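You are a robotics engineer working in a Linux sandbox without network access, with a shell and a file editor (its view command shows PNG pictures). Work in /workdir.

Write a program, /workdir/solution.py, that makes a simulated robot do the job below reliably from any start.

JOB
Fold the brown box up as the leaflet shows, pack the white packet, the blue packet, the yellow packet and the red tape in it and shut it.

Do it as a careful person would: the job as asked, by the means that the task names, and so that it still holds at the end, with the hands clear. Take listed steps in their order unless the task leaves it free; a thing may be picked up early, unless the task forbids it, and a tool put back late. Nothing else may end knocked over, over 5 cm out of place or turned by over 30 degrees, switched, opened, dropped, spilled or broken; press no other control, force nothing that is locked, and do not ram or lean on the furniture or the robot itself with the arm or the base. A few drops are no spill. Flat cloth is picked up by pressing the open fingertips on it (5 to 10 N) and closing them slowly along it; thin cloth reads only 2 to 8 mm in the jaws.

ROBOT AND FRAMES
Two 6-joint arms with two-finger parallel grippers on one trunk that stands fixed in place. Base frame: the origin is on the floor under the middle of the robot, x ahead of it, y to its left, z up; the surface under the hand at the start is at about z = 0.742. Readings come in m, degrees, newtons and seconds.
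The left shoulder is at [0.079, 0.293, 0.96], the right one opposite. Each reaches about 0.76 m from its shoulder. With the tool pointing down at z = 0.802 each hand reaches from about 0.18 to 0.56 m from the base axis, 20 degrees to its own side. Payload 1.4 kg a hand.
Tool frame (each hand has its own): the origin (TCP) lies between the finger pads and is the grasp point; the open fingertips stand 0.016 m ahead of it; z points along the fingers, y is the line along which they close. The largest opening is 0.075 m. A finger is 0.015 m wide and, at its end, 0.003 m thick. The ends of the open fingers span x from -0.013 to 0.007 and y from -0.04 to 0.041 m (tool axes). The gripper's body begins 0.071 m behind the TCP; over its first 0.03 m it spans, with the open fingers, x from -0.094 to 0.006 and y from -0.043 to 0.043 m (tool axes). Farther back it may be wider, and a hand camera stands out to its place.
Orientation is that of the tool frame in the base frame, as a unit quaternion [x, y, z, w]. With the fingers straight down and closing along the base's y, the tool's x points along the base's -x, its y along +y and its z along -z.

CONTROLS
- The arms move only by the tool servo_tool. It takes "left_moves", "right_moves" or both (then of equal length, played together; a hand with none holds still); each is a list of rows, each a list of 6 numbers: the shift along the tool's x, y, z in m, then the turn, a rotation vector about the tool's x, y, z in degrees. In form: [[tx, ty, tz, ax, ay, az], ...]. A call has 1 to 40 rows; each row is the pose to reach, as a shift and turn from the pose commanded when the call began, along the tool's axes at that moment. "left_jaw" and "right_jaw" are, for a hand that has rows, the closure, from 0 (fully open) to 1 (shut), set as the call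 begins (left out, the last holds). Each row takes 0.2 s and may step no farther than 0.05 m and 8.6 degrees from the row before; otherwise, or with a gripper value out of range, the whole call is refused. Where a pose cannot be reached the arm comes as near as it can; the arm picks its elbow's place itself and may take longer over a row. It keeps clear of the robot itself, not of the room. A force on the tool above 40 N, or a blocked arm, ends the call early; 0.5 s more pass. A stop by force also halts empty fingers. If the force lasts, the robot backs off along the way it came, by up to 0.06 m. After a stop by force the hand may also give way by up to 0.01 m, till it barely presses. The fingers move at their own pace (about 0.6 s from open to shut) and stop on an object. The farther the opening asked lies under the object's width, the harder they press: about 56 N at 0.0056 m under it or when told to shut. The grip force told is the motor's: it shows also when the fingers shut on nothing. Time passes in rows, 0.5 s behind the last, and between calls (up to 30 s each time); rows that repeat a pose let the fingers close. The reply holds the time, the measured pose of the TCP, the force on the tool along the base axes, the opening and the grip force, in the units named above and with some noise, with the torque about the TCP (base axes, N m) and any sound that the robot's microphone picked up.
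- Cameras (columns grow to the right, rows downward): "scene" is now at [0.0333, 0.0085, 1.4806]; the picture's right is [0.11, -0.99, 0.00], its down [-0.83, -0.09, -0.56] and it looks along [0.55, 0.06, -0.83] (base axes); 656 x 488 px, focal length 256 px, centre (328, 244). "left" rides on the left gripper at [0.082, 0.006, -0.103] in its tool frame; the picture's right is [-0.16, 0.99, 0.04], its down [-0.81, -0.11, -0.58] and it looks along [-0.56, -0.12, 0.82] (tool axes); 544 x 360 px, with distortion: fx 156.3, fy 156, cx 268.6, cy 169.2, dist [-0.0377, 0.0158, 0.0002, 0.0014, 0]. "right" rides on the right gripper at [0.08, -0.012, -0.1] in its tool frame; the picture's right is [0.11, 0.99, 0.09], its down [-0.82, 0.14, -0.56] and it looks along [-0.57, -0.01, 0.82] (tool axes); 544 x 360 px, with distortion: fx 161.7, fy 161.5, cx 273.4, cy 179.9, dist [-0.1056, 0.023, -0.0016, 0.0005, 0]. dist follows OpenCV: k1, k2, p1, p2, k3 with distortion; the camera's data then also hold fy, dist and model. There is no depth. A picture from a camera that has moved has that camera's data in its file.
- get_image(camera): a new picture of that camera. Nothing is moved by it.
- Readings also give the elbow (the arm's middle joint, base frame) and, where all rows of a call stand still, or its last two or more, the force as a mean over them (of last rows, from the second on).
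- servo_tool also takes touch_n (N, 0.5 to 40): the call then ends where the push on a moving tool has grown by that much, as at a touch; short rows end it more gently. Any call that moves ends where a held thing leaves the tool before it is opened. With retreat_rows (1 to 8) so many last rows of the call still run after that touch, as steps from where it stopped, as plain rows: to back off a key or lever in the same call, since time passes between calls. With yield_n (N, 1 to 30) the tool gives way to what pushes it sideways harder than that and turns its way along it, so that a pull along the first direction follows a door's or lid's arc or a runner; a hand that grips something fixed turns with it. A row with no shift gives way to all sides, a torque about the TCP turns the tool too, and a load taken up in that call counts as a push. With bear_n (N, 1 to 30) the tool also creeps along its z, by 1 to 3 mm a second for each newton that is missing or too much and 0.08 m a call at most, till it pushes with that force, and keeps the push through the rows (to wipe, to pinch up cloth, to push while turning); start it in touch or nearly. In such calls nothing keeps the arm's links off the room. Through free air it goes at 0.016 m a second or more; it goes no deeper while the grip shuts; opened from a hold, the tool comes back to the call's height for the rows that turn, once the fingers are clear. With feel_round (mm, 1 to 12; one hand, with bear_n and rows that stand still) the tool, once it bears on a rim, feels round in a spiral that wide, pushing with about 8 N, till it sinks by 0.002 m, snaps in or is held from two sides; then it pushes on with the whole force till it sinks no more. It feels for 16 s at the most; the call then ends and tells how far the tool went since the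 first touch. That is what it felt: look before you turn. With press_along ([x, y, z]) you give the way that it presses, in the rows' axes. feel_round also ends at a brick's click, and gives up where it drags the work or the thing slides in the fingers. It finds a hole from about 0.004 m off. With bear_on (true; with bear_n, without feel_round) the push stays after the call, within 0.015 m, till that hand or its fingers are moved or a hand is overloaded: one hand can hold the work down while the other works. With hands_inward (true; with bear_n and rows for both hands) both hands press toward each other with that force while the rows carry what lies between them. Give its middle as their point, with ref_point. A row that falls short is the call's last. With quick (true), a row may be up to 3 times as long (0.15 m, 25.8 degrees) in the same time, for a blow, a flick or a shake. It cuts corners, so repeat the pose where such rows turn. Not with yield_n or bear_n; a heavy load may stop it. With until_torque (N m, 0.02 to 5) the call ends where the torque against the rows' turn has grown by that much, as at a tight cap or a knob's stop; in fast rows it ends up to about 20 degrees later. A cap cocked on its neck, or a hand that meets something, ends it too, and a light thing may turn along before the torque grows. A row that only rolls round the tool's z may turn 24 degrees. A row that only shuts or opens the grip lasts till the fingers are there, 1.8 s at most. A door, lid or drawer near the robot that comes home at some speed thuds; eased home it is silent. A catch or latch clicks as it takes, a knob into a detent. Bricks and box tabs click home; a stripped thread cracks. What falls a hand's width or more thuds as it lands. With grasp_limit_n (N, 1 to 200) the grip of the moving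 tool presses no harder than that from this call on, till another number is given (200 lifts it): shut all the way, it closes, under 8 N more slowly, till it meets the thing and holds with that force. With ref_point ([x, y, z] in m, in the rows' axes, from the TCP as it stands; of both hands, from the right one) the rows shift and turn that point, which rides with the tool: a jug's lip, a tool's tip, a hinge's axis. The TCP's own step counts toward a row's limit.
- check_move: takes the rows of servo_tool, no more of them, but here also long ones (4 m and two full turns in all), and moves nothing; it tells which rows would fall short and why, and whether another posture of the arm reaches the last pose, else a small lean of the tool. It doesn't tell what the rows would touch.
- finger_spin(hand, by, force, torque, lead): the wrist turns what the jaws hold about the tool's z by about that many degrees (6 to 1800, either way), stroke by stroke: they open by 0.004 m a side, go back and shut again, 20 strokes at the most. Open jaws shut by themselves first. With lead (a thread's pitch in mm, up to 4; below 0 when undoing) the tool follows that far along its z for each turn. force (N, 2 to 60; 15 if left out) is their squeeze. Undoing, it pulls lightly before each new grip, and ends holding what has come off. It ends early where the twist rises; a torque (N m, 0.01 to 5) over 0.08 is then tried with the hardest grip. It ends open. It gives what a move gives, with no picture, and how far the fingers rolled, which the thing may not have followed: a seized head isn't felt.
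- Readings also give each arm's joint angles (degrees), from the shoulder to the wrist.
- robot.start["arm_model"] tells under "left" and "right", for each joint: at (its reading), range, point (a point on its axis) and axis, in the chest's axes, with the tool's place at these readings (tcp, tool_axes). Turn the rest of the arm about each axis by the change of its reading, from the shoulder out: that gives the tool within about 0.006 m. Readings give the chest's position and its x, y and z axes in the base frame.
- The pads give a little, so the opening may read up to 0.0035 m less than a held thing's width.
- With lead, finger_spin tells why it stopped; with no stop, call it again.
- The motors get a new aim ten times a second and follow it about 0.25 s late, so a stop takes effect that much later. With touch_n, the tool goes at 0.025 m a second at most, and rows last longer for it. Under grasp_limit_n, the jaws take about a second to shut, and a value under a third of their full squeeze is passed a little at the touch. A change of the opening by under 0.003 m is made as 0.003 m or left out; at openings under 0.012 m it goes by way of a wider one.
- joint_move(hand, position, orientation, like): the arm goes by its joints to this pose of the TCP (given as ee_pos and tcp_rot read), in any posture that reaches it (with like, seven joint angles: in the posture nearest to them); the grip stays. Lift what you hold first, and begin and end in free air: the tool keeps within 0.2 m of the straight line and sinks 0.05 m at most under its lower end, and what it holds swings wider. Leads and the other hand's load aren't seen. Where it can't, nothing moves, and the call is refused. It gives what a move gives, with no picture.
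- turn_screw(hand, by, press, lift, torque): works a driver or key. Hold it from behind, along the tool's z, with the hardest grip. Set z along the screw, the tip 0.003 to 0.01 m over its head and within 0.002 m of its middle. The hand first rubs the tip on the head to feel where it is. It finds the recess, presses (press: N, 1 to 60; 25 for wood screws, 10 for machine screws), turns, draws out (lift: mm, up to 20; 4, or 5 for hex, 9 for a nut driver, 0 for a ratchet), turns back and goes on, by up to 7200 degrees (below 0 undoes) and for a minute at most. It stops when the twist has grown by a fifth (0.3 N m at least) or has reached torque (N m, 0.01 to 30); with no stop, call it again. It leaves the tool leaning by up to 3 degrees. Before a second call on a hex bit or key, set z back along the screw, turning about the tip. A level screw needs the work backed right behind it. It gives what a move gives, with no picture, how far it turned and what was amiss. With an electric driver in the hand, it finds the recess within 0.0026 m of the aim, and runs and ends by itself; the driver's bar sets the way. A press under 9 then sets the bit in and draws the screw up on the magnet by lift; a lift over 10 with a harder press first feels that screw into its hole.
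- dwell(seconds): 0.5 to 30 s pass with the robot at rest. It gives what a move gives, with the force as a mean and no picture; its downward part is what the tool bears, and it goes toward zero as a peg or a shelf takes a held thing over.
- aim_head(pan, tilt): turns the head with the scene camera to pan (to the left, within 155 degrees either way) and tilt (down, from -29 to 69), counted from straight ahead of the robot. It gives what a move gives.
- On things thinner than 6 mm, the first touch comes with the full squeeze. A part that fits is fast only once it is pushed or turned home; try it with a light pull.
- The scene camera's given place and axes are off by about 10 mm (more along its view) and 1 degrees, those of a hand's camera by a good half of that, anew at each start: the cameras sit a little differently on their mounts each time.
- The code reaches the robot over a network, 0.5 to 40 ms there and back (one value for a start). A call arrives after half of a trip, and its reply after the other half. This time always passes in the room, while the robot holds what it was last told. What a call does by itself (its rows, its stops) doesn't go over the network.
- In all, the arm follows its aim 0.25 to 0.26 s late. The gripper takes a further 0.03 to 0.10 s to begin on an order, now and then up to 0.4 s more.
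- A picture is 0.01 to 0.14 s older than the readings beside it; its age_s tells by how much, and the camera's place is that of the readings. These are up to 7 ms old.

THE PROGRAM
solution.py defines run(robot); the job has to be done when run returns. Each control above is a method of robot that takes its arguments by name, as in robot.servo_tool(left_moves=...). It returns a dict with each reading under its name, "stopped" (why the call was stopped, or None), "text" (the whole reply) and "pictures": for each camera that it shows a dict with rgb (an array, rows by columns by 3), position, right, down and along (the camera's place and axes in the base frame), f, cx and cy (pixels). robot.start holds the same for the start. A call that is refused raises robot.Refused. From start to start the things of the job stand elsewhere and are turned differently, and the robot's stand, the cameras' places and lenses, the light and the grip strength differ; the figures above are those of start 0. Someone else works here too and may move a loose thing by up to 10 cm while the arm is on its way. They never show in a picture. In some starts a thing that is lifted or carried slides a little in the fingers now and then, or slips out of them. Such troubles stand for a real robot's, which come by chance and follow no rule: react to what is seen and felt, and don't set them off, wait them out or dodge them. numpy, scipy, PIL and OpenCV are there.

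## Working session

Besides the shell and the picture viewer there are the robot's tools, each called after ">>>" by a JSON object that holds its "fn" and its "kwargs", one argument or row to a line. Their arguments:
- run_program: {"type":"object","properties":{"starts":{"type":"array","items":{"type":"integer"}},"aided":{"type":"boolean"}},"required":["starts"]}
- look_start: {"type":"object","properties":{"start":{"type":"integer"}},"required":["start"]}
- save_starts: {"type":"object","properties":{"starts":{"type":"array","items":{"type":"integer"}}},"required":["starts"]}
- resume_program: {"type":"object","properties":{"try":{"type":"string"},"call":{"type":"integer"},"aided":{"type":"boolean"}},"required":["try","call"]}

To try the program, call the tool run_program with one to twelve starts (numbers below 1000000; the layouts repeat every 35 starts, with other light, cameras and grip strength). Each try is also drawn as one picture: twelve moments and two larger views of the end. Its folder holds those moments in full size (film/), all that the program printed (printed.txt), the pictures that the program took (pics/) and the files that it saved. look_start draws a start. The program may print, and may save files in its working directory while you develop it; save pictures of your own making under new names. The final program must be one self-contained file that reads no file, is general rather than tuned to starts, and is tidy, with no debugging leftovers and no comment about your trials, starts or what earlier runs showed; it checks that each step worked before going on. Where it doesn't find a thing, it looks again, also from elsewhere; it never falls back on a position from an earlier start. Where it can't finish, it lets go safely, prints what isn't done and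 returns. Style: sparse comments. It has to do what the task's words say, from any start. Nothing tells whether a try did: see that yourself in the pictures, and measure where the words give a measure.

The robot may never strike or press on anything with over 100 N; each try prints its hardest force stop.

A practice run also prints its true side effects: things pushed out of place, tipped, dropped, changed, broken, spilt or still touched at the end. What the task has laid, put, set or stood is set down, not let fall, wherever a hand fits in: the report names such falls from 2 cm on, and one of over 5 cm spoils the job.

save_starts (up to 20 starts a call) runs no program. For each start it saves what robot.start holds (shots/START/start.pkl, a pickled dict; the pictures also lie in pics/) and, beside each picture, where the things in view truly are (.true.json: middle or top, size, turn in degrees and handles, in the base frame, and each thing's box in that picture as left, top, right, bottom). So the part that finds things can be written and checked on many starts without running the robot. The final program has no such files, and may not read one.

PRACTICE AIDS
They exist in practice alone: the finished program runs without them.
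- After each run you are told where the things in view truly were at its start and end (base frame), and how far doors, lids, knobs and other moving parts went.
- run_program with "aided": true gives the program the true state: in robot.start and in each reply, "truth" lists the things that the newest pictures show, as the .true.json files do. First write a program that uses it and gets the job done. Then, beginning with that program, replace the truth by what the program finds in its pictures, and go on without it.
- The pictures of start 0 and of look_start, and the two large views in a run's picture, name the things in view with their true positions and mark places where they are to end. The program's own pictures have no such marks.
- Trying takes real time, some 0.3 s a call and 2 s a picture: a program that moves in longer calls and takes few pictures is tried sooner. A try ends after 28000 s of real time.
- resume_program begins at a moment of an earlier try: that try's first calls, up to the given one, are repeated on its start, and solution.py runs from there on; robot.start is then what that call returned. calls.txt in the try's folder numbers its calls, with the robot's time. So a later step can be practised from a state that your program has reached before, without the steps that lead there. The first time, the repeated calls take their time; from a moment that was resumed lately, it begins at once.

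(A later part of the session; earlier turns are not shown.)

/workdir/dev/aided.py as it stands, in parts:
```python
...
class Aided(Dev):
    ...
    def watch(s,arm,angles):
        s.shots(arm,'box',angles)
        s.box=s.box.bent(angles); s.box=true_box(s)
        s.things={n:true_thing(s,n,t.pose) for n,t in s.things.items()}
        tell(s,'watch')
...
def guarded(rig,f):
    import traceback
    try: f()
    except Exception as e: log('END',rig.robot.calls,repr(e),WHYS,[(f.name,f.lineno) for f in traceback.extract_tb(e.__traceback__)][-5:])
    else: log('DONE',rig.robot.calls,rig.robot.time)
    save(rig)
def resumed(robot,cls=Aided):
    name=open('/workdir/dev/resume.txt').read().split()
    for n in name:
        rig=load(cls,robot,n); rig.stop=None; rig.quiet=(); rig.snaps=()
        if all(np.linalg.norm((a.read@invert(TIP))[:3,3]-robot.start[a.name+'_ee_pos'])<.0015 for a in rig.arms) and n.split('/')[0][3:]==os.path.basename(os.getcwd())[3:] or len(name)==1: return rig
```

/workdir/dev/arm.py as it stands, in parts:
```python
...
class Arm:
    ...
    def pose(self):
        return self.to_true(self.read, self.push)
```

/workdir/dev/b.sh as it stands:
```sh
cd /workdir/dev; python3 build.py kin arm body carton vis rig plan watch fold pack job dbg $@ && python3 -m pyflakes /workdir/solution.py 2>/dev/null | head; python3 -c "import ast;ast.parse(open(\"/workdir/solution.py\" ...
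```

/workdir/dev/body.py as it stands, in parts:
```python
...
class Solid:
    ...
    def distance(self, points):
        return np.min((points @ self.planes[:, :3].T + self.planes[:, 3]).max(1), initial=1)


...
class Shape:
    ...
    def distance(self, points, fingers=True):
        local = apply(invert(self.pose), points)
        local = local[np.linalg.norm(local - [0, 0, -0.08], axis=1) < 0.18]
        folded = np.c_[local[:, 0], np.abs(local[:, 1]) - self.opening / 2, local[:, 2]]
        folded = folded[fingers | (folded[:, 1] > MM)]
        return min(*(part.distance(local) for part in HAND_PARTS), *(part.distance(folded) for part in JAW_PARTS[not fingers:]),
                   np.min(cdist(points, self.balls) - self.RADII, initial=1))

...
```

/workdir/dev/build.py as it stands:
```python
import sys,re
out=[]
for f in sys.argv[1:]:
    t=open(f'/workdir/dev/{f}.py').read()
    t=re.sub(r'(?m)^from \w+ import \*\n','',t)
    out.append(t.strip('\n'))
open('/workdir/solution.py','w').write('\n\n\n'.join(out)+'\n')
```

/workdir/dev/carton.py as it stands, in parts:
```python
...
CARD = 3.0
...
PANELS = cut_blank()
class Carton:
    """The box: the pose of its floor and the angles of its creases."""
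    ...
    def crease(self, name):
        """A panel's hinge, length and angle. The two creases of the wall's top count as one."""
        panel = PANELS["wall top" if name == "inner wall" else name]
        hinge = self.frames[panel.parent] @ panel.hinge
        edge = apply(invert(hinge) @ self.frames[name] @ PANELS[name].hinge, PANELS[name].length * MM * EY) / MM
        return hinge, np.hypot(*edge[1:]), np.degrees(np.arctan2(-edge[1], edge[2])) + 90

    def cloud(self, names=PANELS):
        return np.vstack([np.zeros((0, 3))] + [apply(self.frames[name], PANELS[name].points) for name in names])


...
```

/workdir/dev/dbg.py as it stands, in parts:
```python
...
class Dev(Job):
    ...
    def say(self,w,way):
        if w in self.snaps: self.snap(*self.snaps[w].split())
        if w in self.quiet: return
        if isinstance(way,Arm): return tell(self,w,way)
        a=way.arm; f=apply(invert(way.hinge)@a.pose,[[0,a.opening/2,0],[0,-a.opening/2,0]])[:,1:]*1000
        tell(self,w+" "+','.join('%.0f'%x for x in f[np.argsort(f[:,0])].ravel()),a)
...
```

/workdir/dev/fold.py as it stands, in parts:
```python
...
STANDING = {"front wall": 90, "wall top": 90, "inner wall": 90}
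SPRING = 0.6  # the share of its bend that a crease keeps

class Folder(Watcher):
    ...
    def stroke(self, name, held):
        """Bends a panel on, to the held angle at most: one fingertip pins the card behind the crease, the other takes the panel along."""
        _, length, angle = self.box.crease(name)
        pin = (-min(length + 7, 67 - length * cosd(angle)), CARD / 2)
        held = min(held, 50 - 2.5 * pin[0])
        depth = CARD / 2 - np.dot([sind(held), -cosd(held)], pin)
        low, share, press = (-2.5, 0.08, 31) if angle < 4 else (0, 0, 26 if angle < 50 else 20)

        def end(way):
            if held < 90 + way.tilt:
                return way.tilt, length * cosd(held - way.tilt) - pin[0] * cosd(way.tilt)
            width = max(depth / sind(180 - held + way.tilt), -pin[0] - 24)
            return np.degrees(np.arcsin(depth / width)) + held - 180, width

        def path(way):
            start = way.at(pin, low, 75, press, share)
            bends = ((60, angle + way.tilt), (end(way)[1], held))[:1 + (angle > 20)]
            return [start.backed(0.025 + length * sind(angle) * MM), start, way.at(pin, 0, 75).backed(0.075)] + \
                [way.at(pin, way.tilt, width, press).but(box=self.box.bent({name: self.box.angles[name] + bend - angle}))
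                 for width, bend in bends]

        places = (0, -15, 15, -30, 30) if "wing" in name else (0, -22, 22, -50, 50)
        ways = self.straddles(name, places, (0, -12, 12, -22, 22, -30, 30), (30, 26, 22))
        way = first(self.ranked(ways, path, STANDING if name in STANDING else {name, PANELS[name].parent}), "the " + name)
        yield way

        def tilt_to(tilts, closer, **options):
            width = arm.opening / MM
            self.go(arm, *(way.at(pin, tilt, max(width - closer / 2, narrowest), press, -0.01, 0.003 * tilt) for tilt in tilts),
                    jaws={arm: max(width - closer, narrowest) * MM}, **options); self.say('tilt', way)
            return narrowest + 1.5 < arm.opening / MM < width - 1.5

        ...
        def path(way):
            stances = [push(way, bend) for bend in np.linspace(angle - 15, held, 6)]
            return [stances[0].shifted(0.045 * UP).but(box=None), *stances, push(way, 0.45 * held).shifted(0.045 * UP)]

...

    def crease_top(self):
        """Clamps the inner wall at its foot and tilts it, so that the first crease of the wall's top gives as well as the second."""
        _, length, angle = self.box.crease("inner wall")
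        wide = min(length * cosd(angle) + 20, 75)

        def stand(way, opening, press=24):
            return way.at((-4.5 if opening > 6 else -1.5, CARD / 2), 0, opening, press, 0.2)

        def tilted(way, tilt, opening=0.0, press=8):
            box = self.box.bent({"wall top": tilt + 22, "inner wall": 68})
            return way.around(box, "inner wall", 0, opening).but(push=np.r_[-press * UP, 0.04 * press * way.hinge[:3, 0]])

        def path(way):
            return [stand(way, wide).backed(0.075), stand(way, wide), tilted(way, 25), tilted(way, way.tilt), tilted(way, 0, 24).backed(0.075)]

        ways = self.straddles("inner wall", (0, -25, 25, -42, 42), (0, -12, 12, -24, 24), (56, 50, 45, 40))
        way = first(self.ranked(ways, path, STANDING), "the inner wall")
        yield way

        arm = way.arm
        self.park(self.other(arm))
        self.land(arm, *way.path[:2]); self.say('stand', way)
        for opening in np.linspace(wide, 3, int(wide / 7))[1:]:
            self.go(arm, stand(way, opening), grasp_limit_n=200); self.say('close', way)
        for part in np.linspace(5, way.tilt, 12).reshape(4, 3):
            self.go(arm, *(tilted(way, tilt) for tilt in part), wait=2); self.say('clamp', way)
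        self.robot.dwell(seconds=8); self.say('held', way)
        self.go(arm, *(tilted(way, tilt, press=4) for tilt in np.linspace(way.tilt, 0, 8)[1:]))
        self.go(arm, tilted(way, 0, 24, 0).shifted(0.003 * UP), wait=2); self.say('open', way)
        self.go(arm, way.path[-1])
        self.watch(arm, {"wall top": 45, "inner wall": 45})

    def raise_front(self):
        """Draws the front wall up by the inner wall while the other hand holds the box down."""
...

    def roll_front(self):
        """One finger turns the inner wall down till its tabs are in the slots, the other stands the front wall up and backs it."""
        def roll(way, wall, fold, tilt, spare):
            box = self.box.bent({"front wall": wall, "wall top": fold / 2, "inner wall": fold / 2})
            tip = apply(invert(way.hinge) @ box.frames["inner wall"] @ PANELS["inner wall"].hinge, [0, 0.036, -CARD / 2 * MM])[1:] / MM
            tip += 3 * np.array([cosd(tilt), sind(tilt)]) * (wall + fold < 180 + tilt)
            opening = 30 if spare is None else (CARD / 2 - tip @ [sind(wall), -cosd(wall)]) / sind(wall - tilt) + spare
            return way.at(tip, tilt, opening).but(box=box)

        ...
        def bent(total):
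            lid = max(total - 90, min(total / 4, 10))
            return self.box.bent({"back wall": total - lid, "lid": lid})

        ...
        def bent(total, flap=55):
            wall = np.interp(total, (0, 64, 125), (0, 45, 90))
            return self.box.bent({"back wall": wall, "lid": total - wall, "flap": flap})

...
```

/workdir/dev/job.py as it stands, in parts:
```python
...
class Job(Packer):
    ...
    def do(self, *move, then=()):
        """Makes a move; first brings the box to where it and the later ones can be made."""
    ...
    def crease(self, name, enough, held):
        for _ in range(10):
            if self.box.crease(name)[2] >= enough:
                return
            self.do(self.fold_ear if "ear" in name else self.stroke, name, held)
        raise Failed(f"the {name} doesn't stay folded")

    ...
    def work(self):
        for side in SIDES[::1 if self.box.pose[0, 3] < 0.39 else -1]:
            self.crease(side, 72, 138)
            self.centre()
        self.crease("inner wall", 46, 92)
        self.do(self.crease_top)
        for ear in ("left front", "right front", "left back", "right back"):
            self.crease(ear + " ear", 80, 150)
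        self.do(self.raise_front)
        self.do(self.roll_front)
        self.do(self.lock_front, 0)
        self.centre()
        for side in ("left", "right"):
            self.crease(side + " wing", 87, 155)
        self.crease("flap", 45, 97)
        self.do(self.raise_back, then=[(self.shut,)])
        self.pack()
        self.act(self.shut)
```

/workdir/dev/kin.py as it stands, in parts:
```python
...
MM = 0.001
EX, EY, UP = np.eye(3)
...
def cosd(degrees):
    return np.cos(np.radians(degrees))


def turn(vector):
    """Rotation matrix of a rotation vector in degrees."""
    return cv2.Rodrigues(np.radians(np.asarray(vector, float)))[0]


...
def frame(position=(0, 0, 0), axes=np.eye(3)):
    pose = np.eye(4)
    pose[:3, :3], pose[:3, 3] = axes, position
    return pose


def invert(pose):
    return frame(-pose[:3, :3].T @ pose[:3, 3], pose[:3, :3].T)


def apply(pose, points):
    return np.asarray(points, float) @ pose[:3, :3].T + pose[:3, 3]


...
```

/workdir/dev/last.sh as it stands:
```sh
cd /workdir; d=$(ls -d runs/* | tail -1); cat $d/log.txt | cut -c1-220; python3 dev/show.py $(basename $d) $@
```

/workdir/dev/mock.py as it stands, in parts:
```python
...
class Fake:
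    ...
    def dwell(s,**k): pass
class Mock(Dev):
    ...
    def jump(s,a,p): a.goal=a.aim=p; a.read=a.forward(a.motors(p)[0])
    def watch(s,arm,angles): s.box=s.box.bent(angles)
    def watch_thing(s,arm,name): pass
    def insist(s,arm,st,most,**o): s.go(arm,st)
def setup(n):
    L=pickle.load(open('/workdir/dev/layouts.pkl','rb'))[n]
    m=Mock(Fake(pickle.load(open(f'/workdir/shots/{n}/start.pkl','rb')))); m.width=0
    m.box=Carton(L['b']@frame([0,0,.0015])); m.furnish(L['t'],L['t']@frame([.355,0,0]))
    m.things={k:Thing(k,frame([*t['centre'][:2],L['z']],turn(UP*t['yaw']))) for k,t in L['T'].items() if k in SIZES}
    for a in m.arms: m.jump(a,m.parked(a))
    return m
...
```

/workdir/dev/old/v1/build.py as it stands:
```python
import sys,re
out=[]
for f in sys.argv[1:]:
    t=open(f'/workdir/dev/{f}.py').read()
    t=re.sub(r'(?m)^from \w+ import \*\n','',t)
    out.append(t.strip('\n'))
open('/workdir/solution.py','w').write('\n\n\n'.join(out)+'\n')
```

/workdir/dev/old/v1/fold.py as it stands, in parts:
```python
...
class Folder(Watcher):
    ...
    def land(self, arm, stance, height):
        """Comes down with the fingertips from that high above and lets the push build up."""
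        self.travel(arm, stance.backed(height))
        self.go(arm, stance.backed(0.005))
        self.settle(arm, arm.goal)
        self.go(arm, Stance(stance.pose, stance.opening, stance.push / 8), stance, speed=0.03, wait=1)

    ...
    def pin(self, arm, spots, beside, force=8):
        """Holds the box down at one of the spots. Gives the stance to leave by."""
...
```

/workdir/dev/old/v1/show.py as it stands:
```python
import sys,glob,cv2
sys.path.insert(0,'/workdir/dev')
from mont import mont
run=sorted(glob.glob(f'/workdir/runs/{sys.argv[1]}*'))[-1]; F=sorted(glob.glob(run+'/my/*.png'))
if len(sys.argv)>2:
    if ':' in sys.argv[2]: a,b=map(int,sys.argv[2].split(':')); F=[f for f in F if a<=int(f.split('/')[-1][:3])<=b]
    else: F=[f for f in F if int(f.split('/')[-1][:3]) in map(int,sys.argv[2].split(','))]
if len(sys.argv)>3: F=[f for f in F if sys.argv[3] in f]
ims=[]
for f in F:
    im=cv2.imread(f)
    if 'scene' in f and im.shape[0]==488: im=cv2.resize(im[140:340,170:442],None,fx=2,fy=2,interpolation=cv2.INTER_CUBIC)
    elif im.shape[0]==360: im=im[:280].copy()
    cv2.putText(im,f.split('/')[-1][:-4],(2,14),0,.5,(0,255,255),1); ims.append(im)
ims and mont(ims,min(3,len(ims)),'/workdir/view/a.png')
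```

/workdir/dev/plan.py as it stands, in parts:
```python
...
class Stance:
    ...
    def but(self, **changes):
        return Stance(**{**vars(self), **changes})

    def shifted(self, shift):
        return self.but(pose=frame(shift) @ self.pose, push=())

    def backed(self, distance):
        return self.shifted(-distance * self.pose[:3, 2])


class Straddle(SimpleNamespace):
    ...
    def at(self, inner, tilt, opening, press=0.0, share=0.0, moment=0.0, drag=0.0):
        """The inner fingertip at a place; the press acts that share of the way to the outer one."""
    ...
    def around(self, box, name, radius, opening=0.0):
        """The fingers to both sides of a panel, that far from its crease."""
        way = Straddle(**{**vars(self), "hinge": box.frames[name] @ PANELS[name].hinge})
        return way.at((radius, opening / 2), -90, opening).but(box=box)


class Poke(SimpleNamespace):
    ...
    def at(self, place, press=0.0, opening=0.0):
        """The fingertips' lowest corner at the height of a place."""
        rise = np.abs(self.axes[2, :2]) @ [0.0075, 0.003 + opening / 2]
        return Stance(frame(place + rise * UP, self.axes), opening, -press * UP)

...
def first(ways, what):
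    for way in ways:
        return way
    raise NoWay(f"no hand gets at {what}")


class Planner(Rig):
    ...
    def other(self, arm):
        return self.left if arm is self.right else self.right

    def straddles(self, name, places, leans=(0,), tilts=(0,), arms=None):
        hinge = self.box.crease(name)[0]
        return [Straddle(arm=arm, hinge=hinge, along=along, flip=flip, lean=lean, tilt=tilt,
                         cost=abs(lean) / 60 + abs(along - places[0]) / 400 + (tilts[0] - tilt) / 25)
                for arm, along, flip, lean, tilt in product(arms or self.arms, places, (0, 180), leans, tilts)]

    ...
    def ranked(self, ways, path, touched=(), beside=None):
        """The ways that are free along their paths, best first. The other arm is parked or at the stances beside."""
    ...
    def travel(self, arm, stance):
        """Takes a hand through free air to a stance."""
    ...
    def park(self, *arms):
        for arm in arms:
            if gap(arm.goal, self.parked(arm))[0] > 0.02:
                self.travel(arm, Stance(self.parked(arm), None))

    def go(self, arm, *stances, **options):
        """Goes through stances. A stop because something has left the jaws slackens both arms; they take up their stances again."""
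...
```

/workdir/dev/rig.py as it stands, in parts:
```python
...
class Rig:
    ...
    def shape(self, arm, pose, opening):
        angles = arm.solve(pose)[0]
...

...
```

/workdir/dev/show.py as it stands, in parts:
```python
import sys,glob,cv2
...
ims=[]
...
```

```bash
cd /workdir/dev; bash last.sh
```

```text
264 crease_top r(-42,0,-12,50)0.8
  270 stand -6,3,51,3: r 46,-170,3 e4,2,-0 F-1,-2,24 o57.0 | box441,-103/180 B=368,155,751/-19 Ls=75 R=577,193,750/-51 Rs=76 W=372,233,751/-66 Y=555,274,750/45 in=43 top=9
  278 clamp -0,4,4,5: r 43,-150,4 e1,3,-1 F-2,-0,8 o4.6 | box442,-105/180 in=72 top=34
  279 clamp -0,4,4,6: r 44,-149,5 e2,2,-1 F-1,2,10 o4.2 | top=47
  280 clamp -1,5,2,7: r 44,-148,6 e2,2,-1 F-0,1,7 o3.8 | box441,-106/180 in=70 top=61
  281 clamp -2,5,1,8: r 45,-147,7 e3,1,-0 F-2,2,8 o3.5 | in=69 top=74
  283 held -2,5,1,8: r 45,-147,7 e3,1,-0 F-2,2,8 o3.5 |
  285 open -7,5,18,5: r 42,-153,6 e0,1,-2 F-1,-1,-1 o24.5 | box441,-104/179 in=44 top=42
  288 watch: |
DONE 288 0
```

```bash
cd /workdir/dev; python3 - <<'E'
s=open('fold.py').read()
s=s.replace('''            box = self.box.bent({"wall top": tilt + 22, "inner wall": 68})
            return way.around(box, "inner wall", 0, opening).but(push=np.r_[-press * UP, 0.04 * press * way.hinge[:3, 0]])
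''','''            top = max(tilt + 22, 0)
            box = self.box.bent({"wall top": top, "inner wall": 90 + tilt - top})
            return way.around(box, "inner wall", 0, opening).but(push=np.r_[-press * UP, 0.04 * press * (tilt > 0) * way.hinge[:3, 0]])
''')
s=s.replace('''tilted(way, 25), tilted(way, way.tilt), tilted(way, 0, 24).backed(0.075)]''','''tilted(way, 25), tilted(way, way.tilt),
                    tilted(way, -40), tilted(way, -40, 8).backed(0.01), tilted(way, -40, 8).backed(0.075)]''')
s=s.replace('''        for part in np.linspace(5, way.tilt, 12).reshape(4, 3):
            self.go(arm, *(tilted(way, tilt) for tilt in part), wait=2); self.say('clamp', way)
        self.robot.dwell(seconds=8); self.say('held', way)
        self.go(arm, *(tilted(way, tilt, press=4) for tilt in np.linspace(way.tilt, 0, 8)[1:]))
        self.go(arm, tilted(way, 0, 24, 0).shifted(0.003 * UP), wait=2); self.say('open', way)
        self.go(arm, way.path[-1])
        self.watch(arm, {"wall top": 45, "inner wall": 45})
''','''        self.go(arm, *(tilted(way, tilt) for tilt in np.linspace(5, way.tilt, 14)))
        self.robot.dwell(seconds=8); self.say('held', way)
        self.go(arm, *(tilted(way, tilt, press=5) for tilt in np.linspace(way.tilt, -40, 16)[1:])); self.say('back', way)
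        self.go(arm, *way.path[-2:], speed=0.04)
        self.watch(arm, {"wall top": 5, "inner wall": 42})
''')
open('fold.py','w').write(s)
E
cat > x4.py <<'E'
from aided import *
def run(robot):
    s=resumed(robot); s.quiet=('close','start')
    def f():
        s.do(s.crease_top)
        for ear in ("left front", "right front", "left back", "right back"):
            s.crease(ear + " ear", 80, 150)
        s.do(s.raise_front); s.do(s.roll_front)
        if s.box.angles['wall top']>70: s.do(s.lock_front,0)
    guarded(s,f)
E
bash b.sh aided x4
```

```text
(no output)
```

>>> {"fn": "resume_program", "kwargs": {
  "try": "076_start8",
  "call": 264,
  "aided": true
}}

```text
start 8: the program ran to its end; ended at 995 s after 210 calls; force stops 0; side effects: polish oil tipped; kit box on the floor; polish oil was pushed out of place; picture: runs/082_start8/film.png
truly, at the start (base frame, m): brown box middle [0.487, -0.079, 0.742], turned 177.0 degrees; white packet middle [0.372, 0.233, 0.751], turned -66.0 degrees; brown box inside top [0.487, -0.081, 0.743], turned 177.0 degrees; blue packet middle [0.368, 0.155, 0.751], turned -19.0 degrees; yellow packet middle [0.555, 0.274, 0.75], turned 45.0 degrees; red tape middle [0.577, 0.193, 0.75], turned -51.0 degrees; brown box right side middle [0.37, -0.072, 0.742], turned to 0.0 degrees (shut 90.0, open 0.0); brown box right front ear middle [0.378, 0.05, 0.742], turned to -0.0 degrees (shut 90.0, open 0.0); brown box right back ear middle [0.364, -0.194, 0.742], turned to 0.0 degrees (shut 90.0, open 0.0); polishing case middle [0.305, 0.602, 0.777], turned -90.0 degrees; medium buffing wheel middle [0.211, 0.359, 0.747], turned -81.0 degrees; brown box front wall middle [0.495, 0.043,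 0.742], turned to -0.0 degrees (shut 90.0, open 0.0); large buffing wheel middle [0.311, 0.354, 0.747], turned -104.0 degrees; brown box wall top middle [0.496, 0.072, 0.742], turned to -0.0 degrees (shut 90.0, open 0.0); brown box back wall middle [0.48, -0.201, 0.742], turned to -0.0 degrees (shut 90.0, open 0.0); brown box inner wall middle [0.498, 0.1, 0.742], turned to 0.0 degrees (shut 90.0, open 0.0)
truly, at the end (base frame, m): brown box middle [0.377, -0.328, 0.002], turned -55.0 degrees; white packet middle [0.602, -0.262, 0.751], turned -120.0 degrees; brown box inside top [0.378, -0.327, 0.004], turned -55.0 degrees; blue packet middle [0.552, -0.34, 0.751], turned 0.0 degrees; yellow packet middle [0.544, 0.24, 0.75], turned 88.0 degrees; red tape middle [0.59, 0.213, 0.75], turned -40.0 degrees; small buffing wheel middle [0.422, 0.304, 0.747], turned -65.0 degrees; large buffing wheel middle [0.311, 0.353, 0.747], turned -104.0 degrees; medium buffing wheel middle [0.211, 0.36, 0.747], turned -81.0 degrees; knurled nut middle [0.518, 0.395, 0.748], turned 133.0 degrees; oil bottle middle [0.425, 0.457, 0.755], turned -172.0 degrees; brown polish bar middle [0.519, 0.472, 0.752], turned -114.0 degrees
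truly, parts that move: brown box right side turns from 90 (shut) to 0 (open) degrees: 0 at the start, 0 to 94.9 on the way, 75.4 at the end; brown box right front ear turns from 90 (shut) to 0 (open) degrees: -0 at the start, -0 to 1.8 on the way, 1.2 at the end; brown box right back ear turns from 90 (shut) to 0 (open) degrees: 0 at the start, 0 to 1.4 on the way, 0.3 at the end; brown box front wall turns from 90 (shut) to 0 (open) degrees: -0 at the start, -1.9 to 0.8 on the way, -0.5 at the end; brown box wall top turns from 90 (shut) to 0 (open) degrees: -0 at the start, -0 to 66.5 on the way, 33.9 at the end; brown box back wall turns from 90 (shut) to 0 (open) degrees: -0 at the start, -1.5 to 2.5 on the way, -1.4 at the end; brown box inner wall turns from 90 (shut) to 0 (open) degrees: 0 at the start, 0 to 71.6 on the way, 41.8 at the end; brown box left side turns from 90 (shut) to 0 (open) degrees: 75.4 at the start, 68.4 to 92.3 on the way, 75.9 at the end
```

```bash
cd /workdir/dev; bash last.sh
```

```text
264 crease_top l(-25,0,-24,40)0.9
  269 stand -5,3,53,3: l 29,-172,3 e4,0,-2 F0,-1,25 o57.7 | box441,-103/180 B=368,155,751/-19 Ls=75 R=577,193,750/-51 Rs=76 W=372,233,751/-66 Y=555,274,750/45 in=43 top=9
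  278 held -1,6,2,8: l 28,-148,7 e3,1,-1 F4,-3,8 o3.5 | box441,-104/180 in=67 top=66
  279 back 7,4,8,3: l 26,-155,3 e1,1,1 F-2,-0,6 o2.4 | box440,-104/179 fw=-2 in=33 top=19
  282 watch: | box418,-60/-178/T5 bw=1 fw=0 in=30 top=26
282 fold_ear left front ear 150 l(15,90,0)1.0 r(15,0,0)1.0
  291 held: l -79,-51,31 e-7,5,2 F4,-3,0 | box382,406/-146/T15 B=366,153,751/-22 R=577,193,750/-50 Rw=1 bw=-1 lid=-1
  296 watch: | Rs=75
296 fold_ear left front ear 150 l(15,45,0)0.8 r(42,-45,0)1.0
  308 held: l -79,-54,33 e-8,2,3 F5,-0,0 | box342,386/-131/T19 LFe=2 Ls=76 R=577,207,750/-45 RBe=1 Rw=14 W=361,214,751/-44 bw=2 flap=1 lid=10
  313 watch: | box341,383/-131/T16 LBe=-1 LFe=1 R=577,209,750/-45 in=44 top=37
313 fold_ear left front ear 150 l(0,45,0)0.2 r(42,45,0)0.7
  324 held: l -78,-60,31 e-14,0,-1 F0,-1,1 | box337,360/-125/T20 B=366,151,751/-22 LFe=2 Ls=82 R=589,212,750/-40 Rw=13 W=359,208,751/-37 lid=12
  329 watch: | box343,353/-121/T6 B=365,148,751/-22 LFe=1 Ls=77 R=590,213,750/-40 RFe=1 W=357,204,751/-32 fw=1 top=38
  no way no hand gets at the left front ear {'things2': 2, 'things3': 1, 'touched1': 3, 'things1': 6, 'things4': 4, 'reach': 22, 'plate3': 1, 'things0': 1}
  course [ 423.6  -15.7 -180. ] ['white packet', 'blue packet']
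329 carry white packet <lambda> r()1.0 r(90,34)0.1
  334 watch: | Rs=77 Rw=4 lid=5
  339 down: r 116,89,13 e-1,-1,6 F-2,0,2 o74.9 | box344,356/-122/T9 B=365,148,751/-21 Ls=76 Rs=78 W=356,204,751/-32
  340 grip: r 118,88,10 e-0,-1,3 F3,1,1 o57.0 | box345,355/-122/T9 B=365,148,751/-22 Rs=77 W=357,204,751/-32
  341 leg: r 125,90,66 e8,1,-10 F-0,-1,-1 o57.0 | box345,350/-117/T4 B=363,142,751/-20 Rs=76 W=353,197,807/-32 bw=-1 fw=0 lid=4
  343 leg: r 395,542,71 e1,-1,-5 F1,-2,-1 o57.0 | W=600,-262,812/-120
  344 leg: r 394,543,10 e-0,0,6 F0,-1,2 o57.0 | W=602,-262,752/-120
  348 watch: | W=602,-262,751/-120
  no way no hand gets at the left front ear {'things2': 2, 'things3': 2, 'touched1': 3, 'things1': 5, 'reach': 22, 'things4': 2, 'things0': 2, 'plate2': 1, 'plate3': 1}
  course [ 403.6   14.3 -180. ] ['blue packet']
348 carry blue packet <lambda> r()1.0 r(90,24)1.0
  352 watch: |
  356 down: r 174,110,5 e-0,-0,-1 F0,1,1 o74.9 |
  357 grip: r 175,110,5 e-0,-1,-1 F-0,-1,-0 o57.0 | B=362,142,752/-20
  358 leg: r 176,110,73 e1,-0,-2 F1,1,-1 o57.0 | B=361,141,820/-20
  360 leg: r 518,497,75 e1,-1,-0 F0,-0,-1 o57.0 | B=551,-340,821/0
  361 leg: r 518,498,4 e1,1,1 F0,0,1 o57.0 | B=552,-340,751/0
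  365 watch: |
  no way no hand gets at the left front ear {'things2': 2, 'things3': 2, 'touched1': 3, 'things1': 5, 'reach': 22, 'things4': 2, 'things0': 2, 'plate2': 1, 'plate3': 1}
  course [403.6 -15.7 172. ] []
365 drag  l(0,180,0,90)1.0 [403.6 -15.7 172. ]
  369 pinched: l 94,-3,29 e2,-3,-1 F-0,1,0 o2.1 | box343,349/-118/T5 RBe=0 RFe=0 Rs=95 bw=2 fw=1
  370 dragged: l 327,131,30 e-0,1,-0 F-3,-5,0 o2.1 | box407,-13/172/T2 Rs=88 bw=-1 lid=3
  374 watch: | box407,-13/172 Rs=76 fw=0 top=37
374 fold_ear left front ear 150 l(15,45,0)0.0 r(15,0,0)1.0
  385 held: l -85,-60,35 e-17,-2,5 F2,-2,1 | box393,-12/175 LFe=-1 Ls=91 bw=0 in=42 lid=0 top=34
  390 watch: | box388,-11/175 LFe=0 Ls=76 Y=544,240,750/88 bw=-2
390 fold_ear left front ear 150 l(15,45,0)0.5 r(15,0,0)1.0
  401 held: l -83,-59,36 e-16,-2,6 F1,-2,0 | box373,-11/178 LFe=-1 Ls=92 bw=-1
  406 watch: | box369,-10/179 LFe=1 Ls=76 bw=-2
406 fold_ear left front ear 150 l(0,45,0)1.0 r(15,0,0)1.0
  419 held: l -74,-60,31 e-13,1,-0 F-6,2,-0 | box346,-12/-177 Ls=88 bw=-1 lid=1
  425 watch: | box342,-11/-176 Ls=76 bw=-2
425 fold_ear left front ear 150 l(0,45,0)1.0 r(15,0,0)1.0
  436 held: l -72,-61,32 e-12,1,0 F0,-2,0 | box320,-15/-172 Ls=90 bw=-1 fw=-1
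  442 watch: | box315,-15/-171 LFe=2 Ls=76 fw=0
442 fold_ear left front ear 150 l(0,90,0)0.6 r(15,0,0)1.0
  453 held: l -80,-57,32 e-13,1,1 F1,-1,0 | box297,-18/-167 LFe=0 Ls=87
  458 watch: | box293,-18/-167 LFe=1 Ls=76 RFe=1 Rs=75
458 fold_ear left front ear 150 l(0,90,0)0.5 r(15,0,0)1.0
  469 held: l -78,-56,32 e-12,3,2 F-0,-2,0 | box273,-25/-163 LFe=0 Ls=86
  # 471 servo_tool  ['heard: thud']
  474 watch: | box377,-328/-55
  no way no hand gets at the left front ear {'reach': 30, 'plate0': 9, 'plate1': 1}
  course [ 403.6  -15.7 -172. ] ['white packet']
END 474 NoWay('no hand gets at the white packet') {'things2': 4, 'things': 4, 'reach': 384, 'touched1': 13, 'things1': 22, 'table': 2, 'leaflet0': 2} [('crease', 1532), ('do', 1516), ('act', 1496), ('carry', 1380), ('fir
```

```bash
cd /workdir/dev
cat > x4.py <<'E'
from aided import *
def run(robot):
    s=resumed(robot)
    def f():
        path=lambda w:[w.at((-10,70),0,0),w.at((-10,30),0,0),w.at((30,14),0,0),w.at((30,1.5),0,0,6),w.at((30,14),0,0),w.at((10,25),0,0),w.at((-10,60),0,0)]
        way=first(s.ranked(s.straddles('inner wall',(0,-30)),path,STANDING),'x'); a=way.arm
        s.park(s.other(a)); s.travel(a,way.path[0])
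        for st in way.path[1:]: s.go(a,st,speed=.04,wait=10); s.say('p',way)
        s.robot.dwell(seconds=20); s.say('p',way)
    guarded(s,f)
E
echo 081_start8/288 > resume.txt; bash b.sh aided x4
```

```text
(no output)
```

>>> {"fn": "resume_program", "kwargs": {
  "try": "081_start8",
  "call": 288,
  "aided": true
}}

```text
start 8: the program ran to its end; ended at 511 s after 0 calls; force stops 0; side effects: none; picture: runs/083_start8/film.png
truly, at the start (base frame, m): brown box middle [0.487, -0.079, 0.742], turned 177.0 degrees; white packet middle [0.372, 0.233, 0.751], turned -66.0 degrees; brown box inside top [0.487, -0.081, 0.743], turned 177.0 degrees; blue packet middle [0.368, 0.155, 0.751], turned -19.0 degrees; yellow packet middle [0.555, 0.274, 0.75], turned 45.0 degrees; red tape middle [0.577, 0.193, 0.75], turned -51.0 degrees; brown box right side middle [0.37, -0.072, 0.742], turned to 0.0 degrees (shut 90.0, open 0.0); brown box right front ear middle [0.378, 0.05, 0.742], turned to -0.0 degrees (shut 90.0, open 0.0); brown box right back ear middle [0.364, -0.194, 0.742], turned to 0.0 degrees (shut 90.0, open 0.0); polishing case middle [0.305, 0.602, 0.777], turned -90.0 degrees; medium buffing wheel middle [0.211, 0.359, 0.747], turned -81.0 degrees; brown box front wall middle [0.495, 0.043, 0.742], turned to -0.0 degrees (shut 90.0, open 0.0); large buffing wheel middle [0.311, 0.354, 0.747], turned -104.0 degrees; brown box wall top middle [0.496, 0.072, 0.742], turned to -0.0 degrees (shut 90.0, open 0.0); brown box back wall middle [0.48, -0.201, 0.742], turned to -0.0 degrees (shut 90.0, open 0.0); brown box inner wall middle [0.498, 0.1, 0.742], turned to 0.0 degrees (shut 90.0, open 0.0)
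truly, at the end (base frame, m): brown box middle [0.441, -0.104, 0.742], turned 179.0 degrees; white packet middle [0.372, 0.233, 0.751], turned -66.0 degrees; brown box inside top [0.441, -0.106, 0.743], turned 179.0 degrees; blue packet middle [0.368, 0.155, 0.751], turned -19.0 degrees; yellow packet middle [0.555, 0.274, 0.75], turned 45.0 degrees; red tape middle [0.577, 0.193, 0.75], turned -51.0 degrees; brown box right front ear middle [0.345, 0.019, 0.767], turned to 0.0 degrees (shut 90.0, open 0.0); brown box inner wall middle [0.443, 0.05, 0.772], turned to 43.8 degrees (shut 90.0, open 0.0); brown box wall top middle [0.443, 0.046, 0.744], turned to 42.5 degrees (shut 90.0, open 0.0); brown box front wall middle [0.443, 0.018, 0.742], turned to -0.0 degrees (shut 90.0, open 0.0); brown box right side middle [0.344, -0.103, 0.767], turned to 75.7 degrees (shut 90.0, open 0.0); brown box left front ear middle [0.541, 0.017, 0.767], turned to 0.1 degrees (shut 90.0, open 0.0); brown box left side middle [0.539, -0.106, 0.767], turned to 75.4 degrees (shut 90.0, open 0.0); brown box right back ear middle [0.342, -0.225, 0.767], turned to 0.0 degrees (shut 90.0, open 0.0); polishing case middle [0.305, 0.602, 0.777], turned -90.0 degrees; brown box back wall middle [0.44, -0.227, 0.742], turned to 0.0 degrees (shut 90.0, open 0.0)
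truly, parts that move: brown box right side turns from 90 (shut) to 0 (open) degrees: 0 at the start, 0 to 75.8 on the way, 75.7 at the end; brown box right front ear turns from 90 (shut) to 0 (open) degrees: -0 at the start, -0 to -0 on the way, 0 at the end; brown box right back ear turns from 90 (shut) to 0 (open) degrees: 0 at the start, 0 to 0 on the way, 0 at the end; brown box front wall turns from 90 (shut) to 0 (open) degrees: -0 at the start, -0.1 to 0.2 on the way, -0 at the end; brown box wall top turns from 90 (shut) to 0 (open) degrees: -0 at the start, -0 to 74.5 on the way, 42.5 at the end; brown box back wall turns from 90 (shut) to 0 (open) degrees: -0 at the start, -0 to -0 on the way, 0 at the end; brown box inner wall turns from 90 (shut) to 0 (open) degrees: 0 at the start, 0 to 72.2 on the way, 43.8 at the end; brown box left side turns from 90 (shut) to 0 (open) degrees: 75.4 at the start, 75.4 to 75.4 on the way, 75.4 at the end
```

```bash
cd /workdir/dev; bash last.sh
```

```text
END 288 NoWay('no hand gets at x') {'touched3': 2, 'reach': 6} [('guarded', 1680), ('f', 1695), ('first', 740)]
```

```bash
cd /workdir/dev; sed -i "s/path=lambda w:\[\(.*\)\]$/path=lambda w:[st.but(box=s.box.bent({'wall top':0,'inner wall':0})) for st in (\1)]/" x4.py; bash b.sh aided x4
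```

```text
(no output)
```

>>> {"fn": "resume_program", "kwargs": {
  "try": "081_start8",
  "call": 288,
  "aided": true
}}

```text
start 8: the program ran to its end; ended at 564 s after 9 calls; force stops 0; side effects: none; picture: runs/084_start8/film.png
truly, at the start (base frame, m): brown box middle [0.487, -0.079, 0.742], turned 177.0 degrees; white packet middle [0.372, 0.233, 0.751], turned -66.0 degrees; brown box inside top [0.487, -0.081, 0.743], turned 177.0 degrees; blue packet middle [0.368, 0.155, 0.751], turned -19.0 degrees; yellow packet middle [0.555, 0.274, 0.75], turned 45.0 degrees; red tape middle [0.577, 0.193, 0.75], turned -51.0 degrees; brown box right side middle [0.37, -0.072, 0.742], turned to 0.0 degrees (shut 90.0, open 0.0); brown box right front ear middle [0.378, 0.05, 0.742], turned to -0.0 degrees (shut 90.0, open 0.0); brown box right back ear middle [0.364, -0.194, 0.742], turned to 0.0 degrees (shut 90.0, open 0.0); polishing case middle [0.305, 0.602, 0.777], turned -90.0 degrees; medium buffing wheel middle [0.211, 0.359, 0.747], turned -81.0 degrees; brown box front wall middle [0.495, 0.043, 0.742], turned to -0.0 degrees (shut 90.0, open 0.0); large buffing wheel middle [0.311, 0.354, 0.747], turned -104.0 degrees; brown box wall top middle [0.496, 0.072, 0.742], turned to -0.0 degrees (shut 90.0, open 0.0); brown box back wall middle [0.48, -0.201, 0.742], turned to -0.0 degrees (shut 90.0, open 0.0); brown box inner wall middle [0.498, 0.1, 0.742], turned to 0.0 degrees (shut 90.0, open 0.0)
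truly, at the end (base frame, m): brown box middle [0.442, -0.079, 0.742], turned 179.0 degrees; white packet middle [0.372, 0.233, 0.751], turned -66.0 degrees; brown box inside top [0.442, -0.081, 0.744], turned 179.0 degrees; blue packet middle [0.368, 0.155, 0.751], turned -19.0 degrees; yellow packet middle [0.555, 0.274, 0.75], turned 45.0 degrees; red tape middle [0.577, 0.193, 0.75], turned -51.0 degrees; brown box inner wall middle [0.445, 0.082, 0.769], turned to 39.2 degrees (shut 90.0, open 0.0); brown box front wall middle [0.444, 0.043, 0.742], turned to -0.7 degrees (shut 90.0, open 0.0); brown box wall top middle [0.445, 0.072, 0.744], turned to 33.2 degrees (shut 90.0, open 0.0); brown box right front ear middle [0.347, 0.045, 0.767], turned to 0.0 degrees (shut 90.0, open 0.0); brown box left side middle [0.54, -0.081, 0.767], turned to 75.4 degrees (shut 90.0, open 0.0); brown box right side middle [0.344, -0.077, 0.767], turned to 75.7 degrees (shut 90.0, open 0.0); brown box back wall middle [0.44, -0.201, 0.742], turned to 0.1 degrees (shut 90.0, open 0.0); brown box left back ear middle [0.538, -0.202, 0.767], turned to 0.2 degrees (shut 90.0, open 0.0); brown box right back ear middle [0.342, -0.199, 0.767], turned to 0.0 degrees (shut 90.0, open 0.0); small buffing wheel middle [0.4, 0.339, 0.747], turned -54.0 degrees
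truly, parts that move: brown box right side turns from 90 (shut) to 0 (open) degrees: 0 at the start, 0 to 75.7 on the way, 75.7 at the end; brown box right front ear turns from 90 (shut) to 0 (open) degrees: -0 at the start, -0 to -0 on the way, 0 at the end; brown box right back ear turns from 90 (shut) to 0 (open) degrees: 0 at the start, 0 to 0 on the way, 0 at the end; brown box front wall turns from 90 (shut) to 0 (open) degrees: -0 at the start, -1.5 to -0 on the way, -0.7 at the end; brown box wall top turns from 90 (shut) to 0 (open) degrees: -0 at the start, -0 to 42.5 on the way, 33.2 at the end; brown box back wall turns from 90 (shut) to 0 (open) degrees: -0 at the start, -0 to 0.1 on the way, 0.1 at the end; brown box inner wall turns from 90 (shut) to 0 (open) degrees: 0 at the start, 0 to 43.8 on the way, 39.2 at the end; brown box left front ear turns from 90 (shut) to 0 (open) degrees: 0.1 at the start, 0.1 to 0.1 on the way, 0.1 at the end
```

```bash
cd /workdir/dev; bash last.sh
```

```text
  291 p -10,30,-10,30: l 2,-138,30 e2,0,0 F-1,-0,1 | box441,-104/179 B=368,155,751/-19 Ls=75 R=577,193,750/-51 Rs=76 W=372,233,751/-66 Y=555,274,750/45 in=44 top=42
  292 p 29,15,29,15: l -1,-177,15 e-1,1,1 F-1,1,0 | box443,-81/179 in=39 top=37
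  293 p 29,3,29,3: l -2,-176,3 e-2,1,2 F-1,1,8 | box443,-80/179 fw=-2 top=27
  294 p 30,10,30,10: l 2,-178,10 e2,0,-4 F0,0,-1 | box442,-79/179 fw=-1 top=33
  295 p 9,24,9,24: l 0,-156,24 e0,1,-1 F1,0,0 |
  296 p -11,61,-11,61: l -0,-137,61 e-0,1,1 F1,-1,-0 |
  297 p -11,61,-11,61: l -0,-137,61 e-0,1,1 F1,-1,-0 |
DONE 297 563.8
```

```bash
cd /workdir/dev
python3 - <<'E'
s=open('fold.py').read()
a=s.index("    def crease_top(self):"); b=s.index("    def roll_front(self")
s=s[:a]+'''    def crease_top(self):
        """Clamps the inner wall at its foot and tilts it, so that the first crease of the wall's top gives as well as the second."""
        _, length, angle = self.box.crease("inner wall")
        wide = min(length * cosd(angle) + 20, 75)

        def stand(way, opening):
            return way.at((-4.5 if opening > 6 else -1.5, CARD / 2), 0, opening, 24, 0.2)

        def tilted(way, tilt, opening=0.0, press=8):
            box = self.box.bent({"wall top": tilt + 22, "inner wall": 68, **NUDGED})
            return way.around(box, "inner wall", 0, opening).but(push=np.r_[-press * UP, 0.04 * press * way.hinge[:3, 0]])

        def path(way):
            loose = tilted(way, 0, 24, 0)
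            return [stand(way, wide).backed(0.075), stand(way, wide), tilted(way, 25), tilted(way, way.tilt), loose.backed(0.003), loose.backed(0.075)]

        ways = self.straddles("inner wall", (0, -20, 20, -32, 32, -42, 42), (0, -8, 8, -16, 16, -24, 24), (52, 46, 40, 34))
        way = first(self.ranked(ways, path, STANDING), "the inner wall")
        yield way

        arm = way.arm
        self.park(self.other(arm))
        self.land(arm, *way.path[:2]); self.say('stand', way)
        for opening in np.linspace(wide, 3, int(wide / 7))[1:]:
            self.go(arm, stand(way, opening), grasp_limit_n=200); self.say('close', way)
        self.go(arm, *(tilted(way, tilt) for tilt in np.linspace(5, way.tilt, 14)))
        self.robot.dwell(seconds=8); self.say('held', way)
        self.go(arm, *(tilted(way, tilt, press=4) for tilt in np.linspace(way.tilt, 0, 8)[1:]))
        self.go(arm, way.path[-2], wait=3); self.say('open', way)
        self.go(arm, way.path[-1])
        self.watch(arm, {"wall top": 42, "inner wall": 44})

'''+s[b:]
s=s.replace('''SPRING = 0.6''','''NUDGED = {"left front ear": 125, "right front ear": 125}
SPRING = 0.6''')
s=s.replace('''places = (0, -15, 15, -30, 30) if "wing" in name else (0, -22, 22, -50, 50)''','''places = (0, -15, 15, -30, 30) if "wing" in name else (0, -22, 22, -36, 36, -50, 50)''')
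s=s.replace('''self.box.bent({name: self.box.angles[name] + bend - angle}))''','''self.box.bent({name: self.box.angles[name] + bend - angle, **nudged}))''')
s=s.replace('''        def end(way):
            if held < 90''','''        touched, nudged = (STANDING, NUDGED) if name in STANDING else ({name, PANELS[name].parent}, {})

        def end(way):
            if held < 90''').replace('''26 if angle < 50 else 20)

        touched''','''26 if angle < 50 else 20)
        touched''')
s=s.replace('''self.ranked(ways, path, STANDING if name in STANDING else {name, PANELS[name].parent})''','''self.ranked(ways, path, {"floor", *touched})''')
open('fold.py','w').write(s)
s=open('carton.py').read()
s=s.replace('''        edge = apply(invert(hinge) @ self.frames[name] @ PANELS[name].hinge, PANELS[name].length * MM * EY) / MM
''','''        last, reach = ("wall top", 8) if name == "front wall" else (name, PANELS[name].length)
        edge = apply(invert(hinge) @ self.frames[last] @ PANELS[last].hinge, reach * MM * EY) / MM
''').replace("The two creases of the wall's top count as one.","The wall's top counts to both the walls that it joins.")
open('carton.py','w').write(s)
s=open('fold.py').read()
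s=s.replace("(-2.5, 0.08, 31) if angle < 4 else","(-2.5, 0.08, 31) if self.box.angles[name] < 4 else")
open('fold.py','w').write(s)
s=open('job.py').read()
a=s.index('        self.crease("inner wall", 46, 92)'); b=s.index('        self.do(self.roll_front)')
s=s[:a]+'''        for ear in ("left front", "right front", "left back", "right back"):
            self.crease(ear + " ear", 80, 150)
        self.crease("inner wall", 42, 92)
        self.do(self.crease_top)
        self.crease("front wall", 54, 96)
'''+s[b:]
open('job.py','w').write(s)
s=open('mock.py').read()
s=s.replace("def watch(s,arm,angles): s.box=s.box.bent(angles)","""def watch(s,arm,angles):
        s.box=s.box.bent(angles)
        for n in angles:
            if 'ear' in n: s.box=s.box.bent({PANELS[n].parent:69})""")
open('mock.py','w').write(s)
E
OMP_NUM_THREADS=1 STOP=lock_front timeout 500 python3 mock.py 8 13; for n in 8 13; do grep -A30 'right back ear' /tmp/mock/$n/log.txt | cut -c1-200; done
```

```text
8 253s drags 2 carries 1 slides 0 lacks 0 FAILED no hand gets at the front wall {'reach': 152251, 'things1': 4707, 'things0': 15367, 'touched3': 3857, 'virtual': 5764, 'touched1': 200, 'touched0': 108, 'plate0': 26}
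0 fold_ear right back ear 150 r(15,-90,0)1.0 l(15,0,0)1.0
0 stroke inner wall 92 l(-36,0,0,30)1.0
0 stroke inner wall 92 l(-36,0,0,30)1.0
0 stroke inner wall 92 l(-36,0,0,26)1.0
0 crease_top l(0,0,-16,34)0.7
  no way no hand gets at the front wall {'reach': 466, 'things3': 33, 'touched3': 63, 'virtual': 26}
  no way no hand gets at the right back ear {'plate0': 22, 'reach': 16, 'plate1': 2}
  course [ 390.9 -148.9  179. ] []
0 drag  r(0,180,0,84)1.0 [ 390.9 -148.9  179. ]
0 fold_ear right back ear 150 r(15,-90,0)1.0 l(15,0,0)1.0
0 stroke inner wall 92 r(-36,0,0,30)1.0
0 stroke inner wall 92 r(-36,0,0,30)1.0
0 stroke inner wall 92 r(-36,0,0,26)1.0
0 crease_top r(0,0,-16,34)0.7
  no way no hand gets at the front wall {'reach': 460, 'things3': 33, 'touched3': 35, 'touched1': 6, 'things1': 3, 'virtual': 51}
```

```bash
cd /workdir/dev; cat > t1.py <<'E'
from mock import *
m=setup(8); m.things={}; pose=frame([.42,-.08,m.box.pose[2,3]],turn(180*UP))
for side in (75,69,60,50):
  for ear in (90,125,150):
    m.box=Carton(pose,{'left side':side,'right side':side,'left front ear':ear,'right front ear':ear,'left back ear':90,'right back ear':90}); out=[]
    for tilt in (34,40,46,52):
        best=(-9,)
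        for w in m.straddles('inner wall',range(-60,20,4),(0,-8,-16,-24),arms=[m.right]):
            if w.flip: continue
            b=m.box.bent({'wall top':tilt+22,'inner wall':68}); st=w.around(b,'inner wall',0,0); sh=m.shape(w.arm,st.pose,0.003)
            d=[sh.distance(b.cloud(n))*1000 for n in (['left front ear','right front ear'],['left side','right side'])]
            best=max(best,(round(min(d)),round(d[1]),w.along,w.lean))
        out.append(best)
    print(side,ear,out)
E
OMP_NUM_THREADS=1 python3 t1.py
```

```text
75 90 [(5, 11, -8, -16), (4, 6, -8, -16), (3, 3, -8, -16), (-1, 1, -20, -8)]
75 125 [(11, 11, -8, -16), (6, 6, -4, -16), (3, 3, -12, -16), (-1, -1, -16, -16)]
75 150 [(22, 24, -44, 0), (19, 19, -44, 0), (13, 15, -48, 0), (7, 8, -52, 0)]
69 90 [(6, 11, -8, -16), (5, 7, -8, -16), (2, 2, -8, -16), (-1, 1, -20, -8)]
69 125 [(11, 12, -12, -16), (7, 7, -8, -16), (3, 10, -28, -8), (0, 2, -28, -8)]
69 150 [(24, 25, -44, 0), (19, 19, -40, 0), (13, 16, -52, 0), (8, 8, -52, 0)]
60 90 [(9, 12, -8, -16), (8, 9, -8, -16), (3, 4, -12, -16), (1, 2, -20, -8)]
60 125 [(11, 22, -28, -8), (9, 15, -28, -8), (4, 11, -24, -8), (2, 3, -28, -8)]
60 150 [(25, 28, -48, 0), (20, 21, -48, 0), (12, 17, -56, 0), (8, 8, -52, 0)]
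50 90 [(9, 15, -12, -16), (8, 12, -12, -16), (6, 13, -24, -8), (6, 6, -20, -8)]
50 125 [(14, 24, -24, -8), (8, 18, -28, -8), (4, 20, -44, 0), (4, 11, -44, 0)]
50 150 [(25, 32, -36, 0), (20, 25, -32, 0), (13, 20, -56, 0), (7, 11, -56, 0)]
```

```bash
cd /workdir/dev; python3 - <<'E'
s=open('fold.py').read()
s=s.replace("(0, -20, 20, -32, 32, -42, 42), (0, -8, 8, -16, 16, -24, 24), (52, 46, 40, 34))","(0, -12, 12, -26, 26, -42, 42), (0, -8, 8, -15, 15), (48, 44, 40))")
s=s.replace("bends = ((60, angle + way.tilt), (end(way)[1], held))","bends = ((length * cosd(angle) - pin[0] - 2, angle + 1.2 * way.tilt), (end(way)[1], held))")
open('fold.py','w').write(s)
E
OMP_NUM_THREADS=1 STOP=lock_front timeout 60 python3 mock.py 8 13; for n in 8 13; do grep -A30 'right back ear' /tmp/mock/$n/log.txt | cut -c1-200; done
```

```text
0 fold_ear right back ear 150 r(15,-90,0)1.0 l(15,0,0)1.0
0 stroke inner wall 92 l(-36,0,0,30)1.0
0 stroke inner wall 92 l(-36,0,0,30)1.0
0 stroke inner wall 92 l(-36,0,0,26)1.0
0 crease_top l(-12,0,-15,40)0.5
0 stroke front wall 96 l(0,0,-12,30)0.9
  no way no hand gets at the front wall {'reach': 466, 'touched1': 106, 'virtual': 16}
  no way no hand gets at the right back ear {'plate0': 22, 'reach': 16, 'plate1': 2}
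  course [ 390.9 -148.9  179. ] []
0 drag  r(0,180,0,84)1.0 [ 390.9 -148.9  179. ]
0 fold_ear right back ear 150 r(15,-90,0)1.0 l(15,0,0)1.0
0 stroke inner wall 92 r(-36,0,0,30)1.0
0 stroke inner wall 92 r(-36,0,0,30)1.0
0 stroke inner wall 92 r(-36,0,0,26)1.0
0 crease_top r(0,0,-16,34)0.7
  no way no hand gets at the front wall {'reach': 460, 'things3': 33, 'touched3': 35, 'touched1': 6, 'things1': 3, 'virtual': 51}
```

```bash
cd /workdir/dev; sed -i 's/^PALM = .*/PALM = corners((-94, 7), (-48, 48), (-87, -112)) * MM/' body.py; OMP_NUM_THREADS=1 STOP=lock_front timeout 40 python3 mock.py 8; for n in 8; do grep -A30 'right back ear' /tmp/mock/$n/log.txt | cut -c1-200; done
```

```text
8 9s drags 2 carries 1 slides 0 lacks 0 FAILED stop {}
0 fold_ear right back ear 150 r(15,-90,0)1.0 l(15,0,0)1.0
0 stroke inner wall 92 l(-36,0,0,30)1.0
0 stroke inner wall 92 l(-36,0,0,30)1.0
0 stroke inner wall 92 l(-22,0,-12,30)1.0
0 crease_top l(-12,0,-15,40)0.5
0 stroke front wall 96 l(0,0,-12,30)0.9
0 stroke front wall 96 r(0,0,-12,30)1.0
0 stroke front wall 96 r(0,0,-12,30)0.4
0 roll_front l(0,0,0,0)1.0 r(15,0,0)1.0
0 lock_front 0 l(-5,0,90)1.0
```

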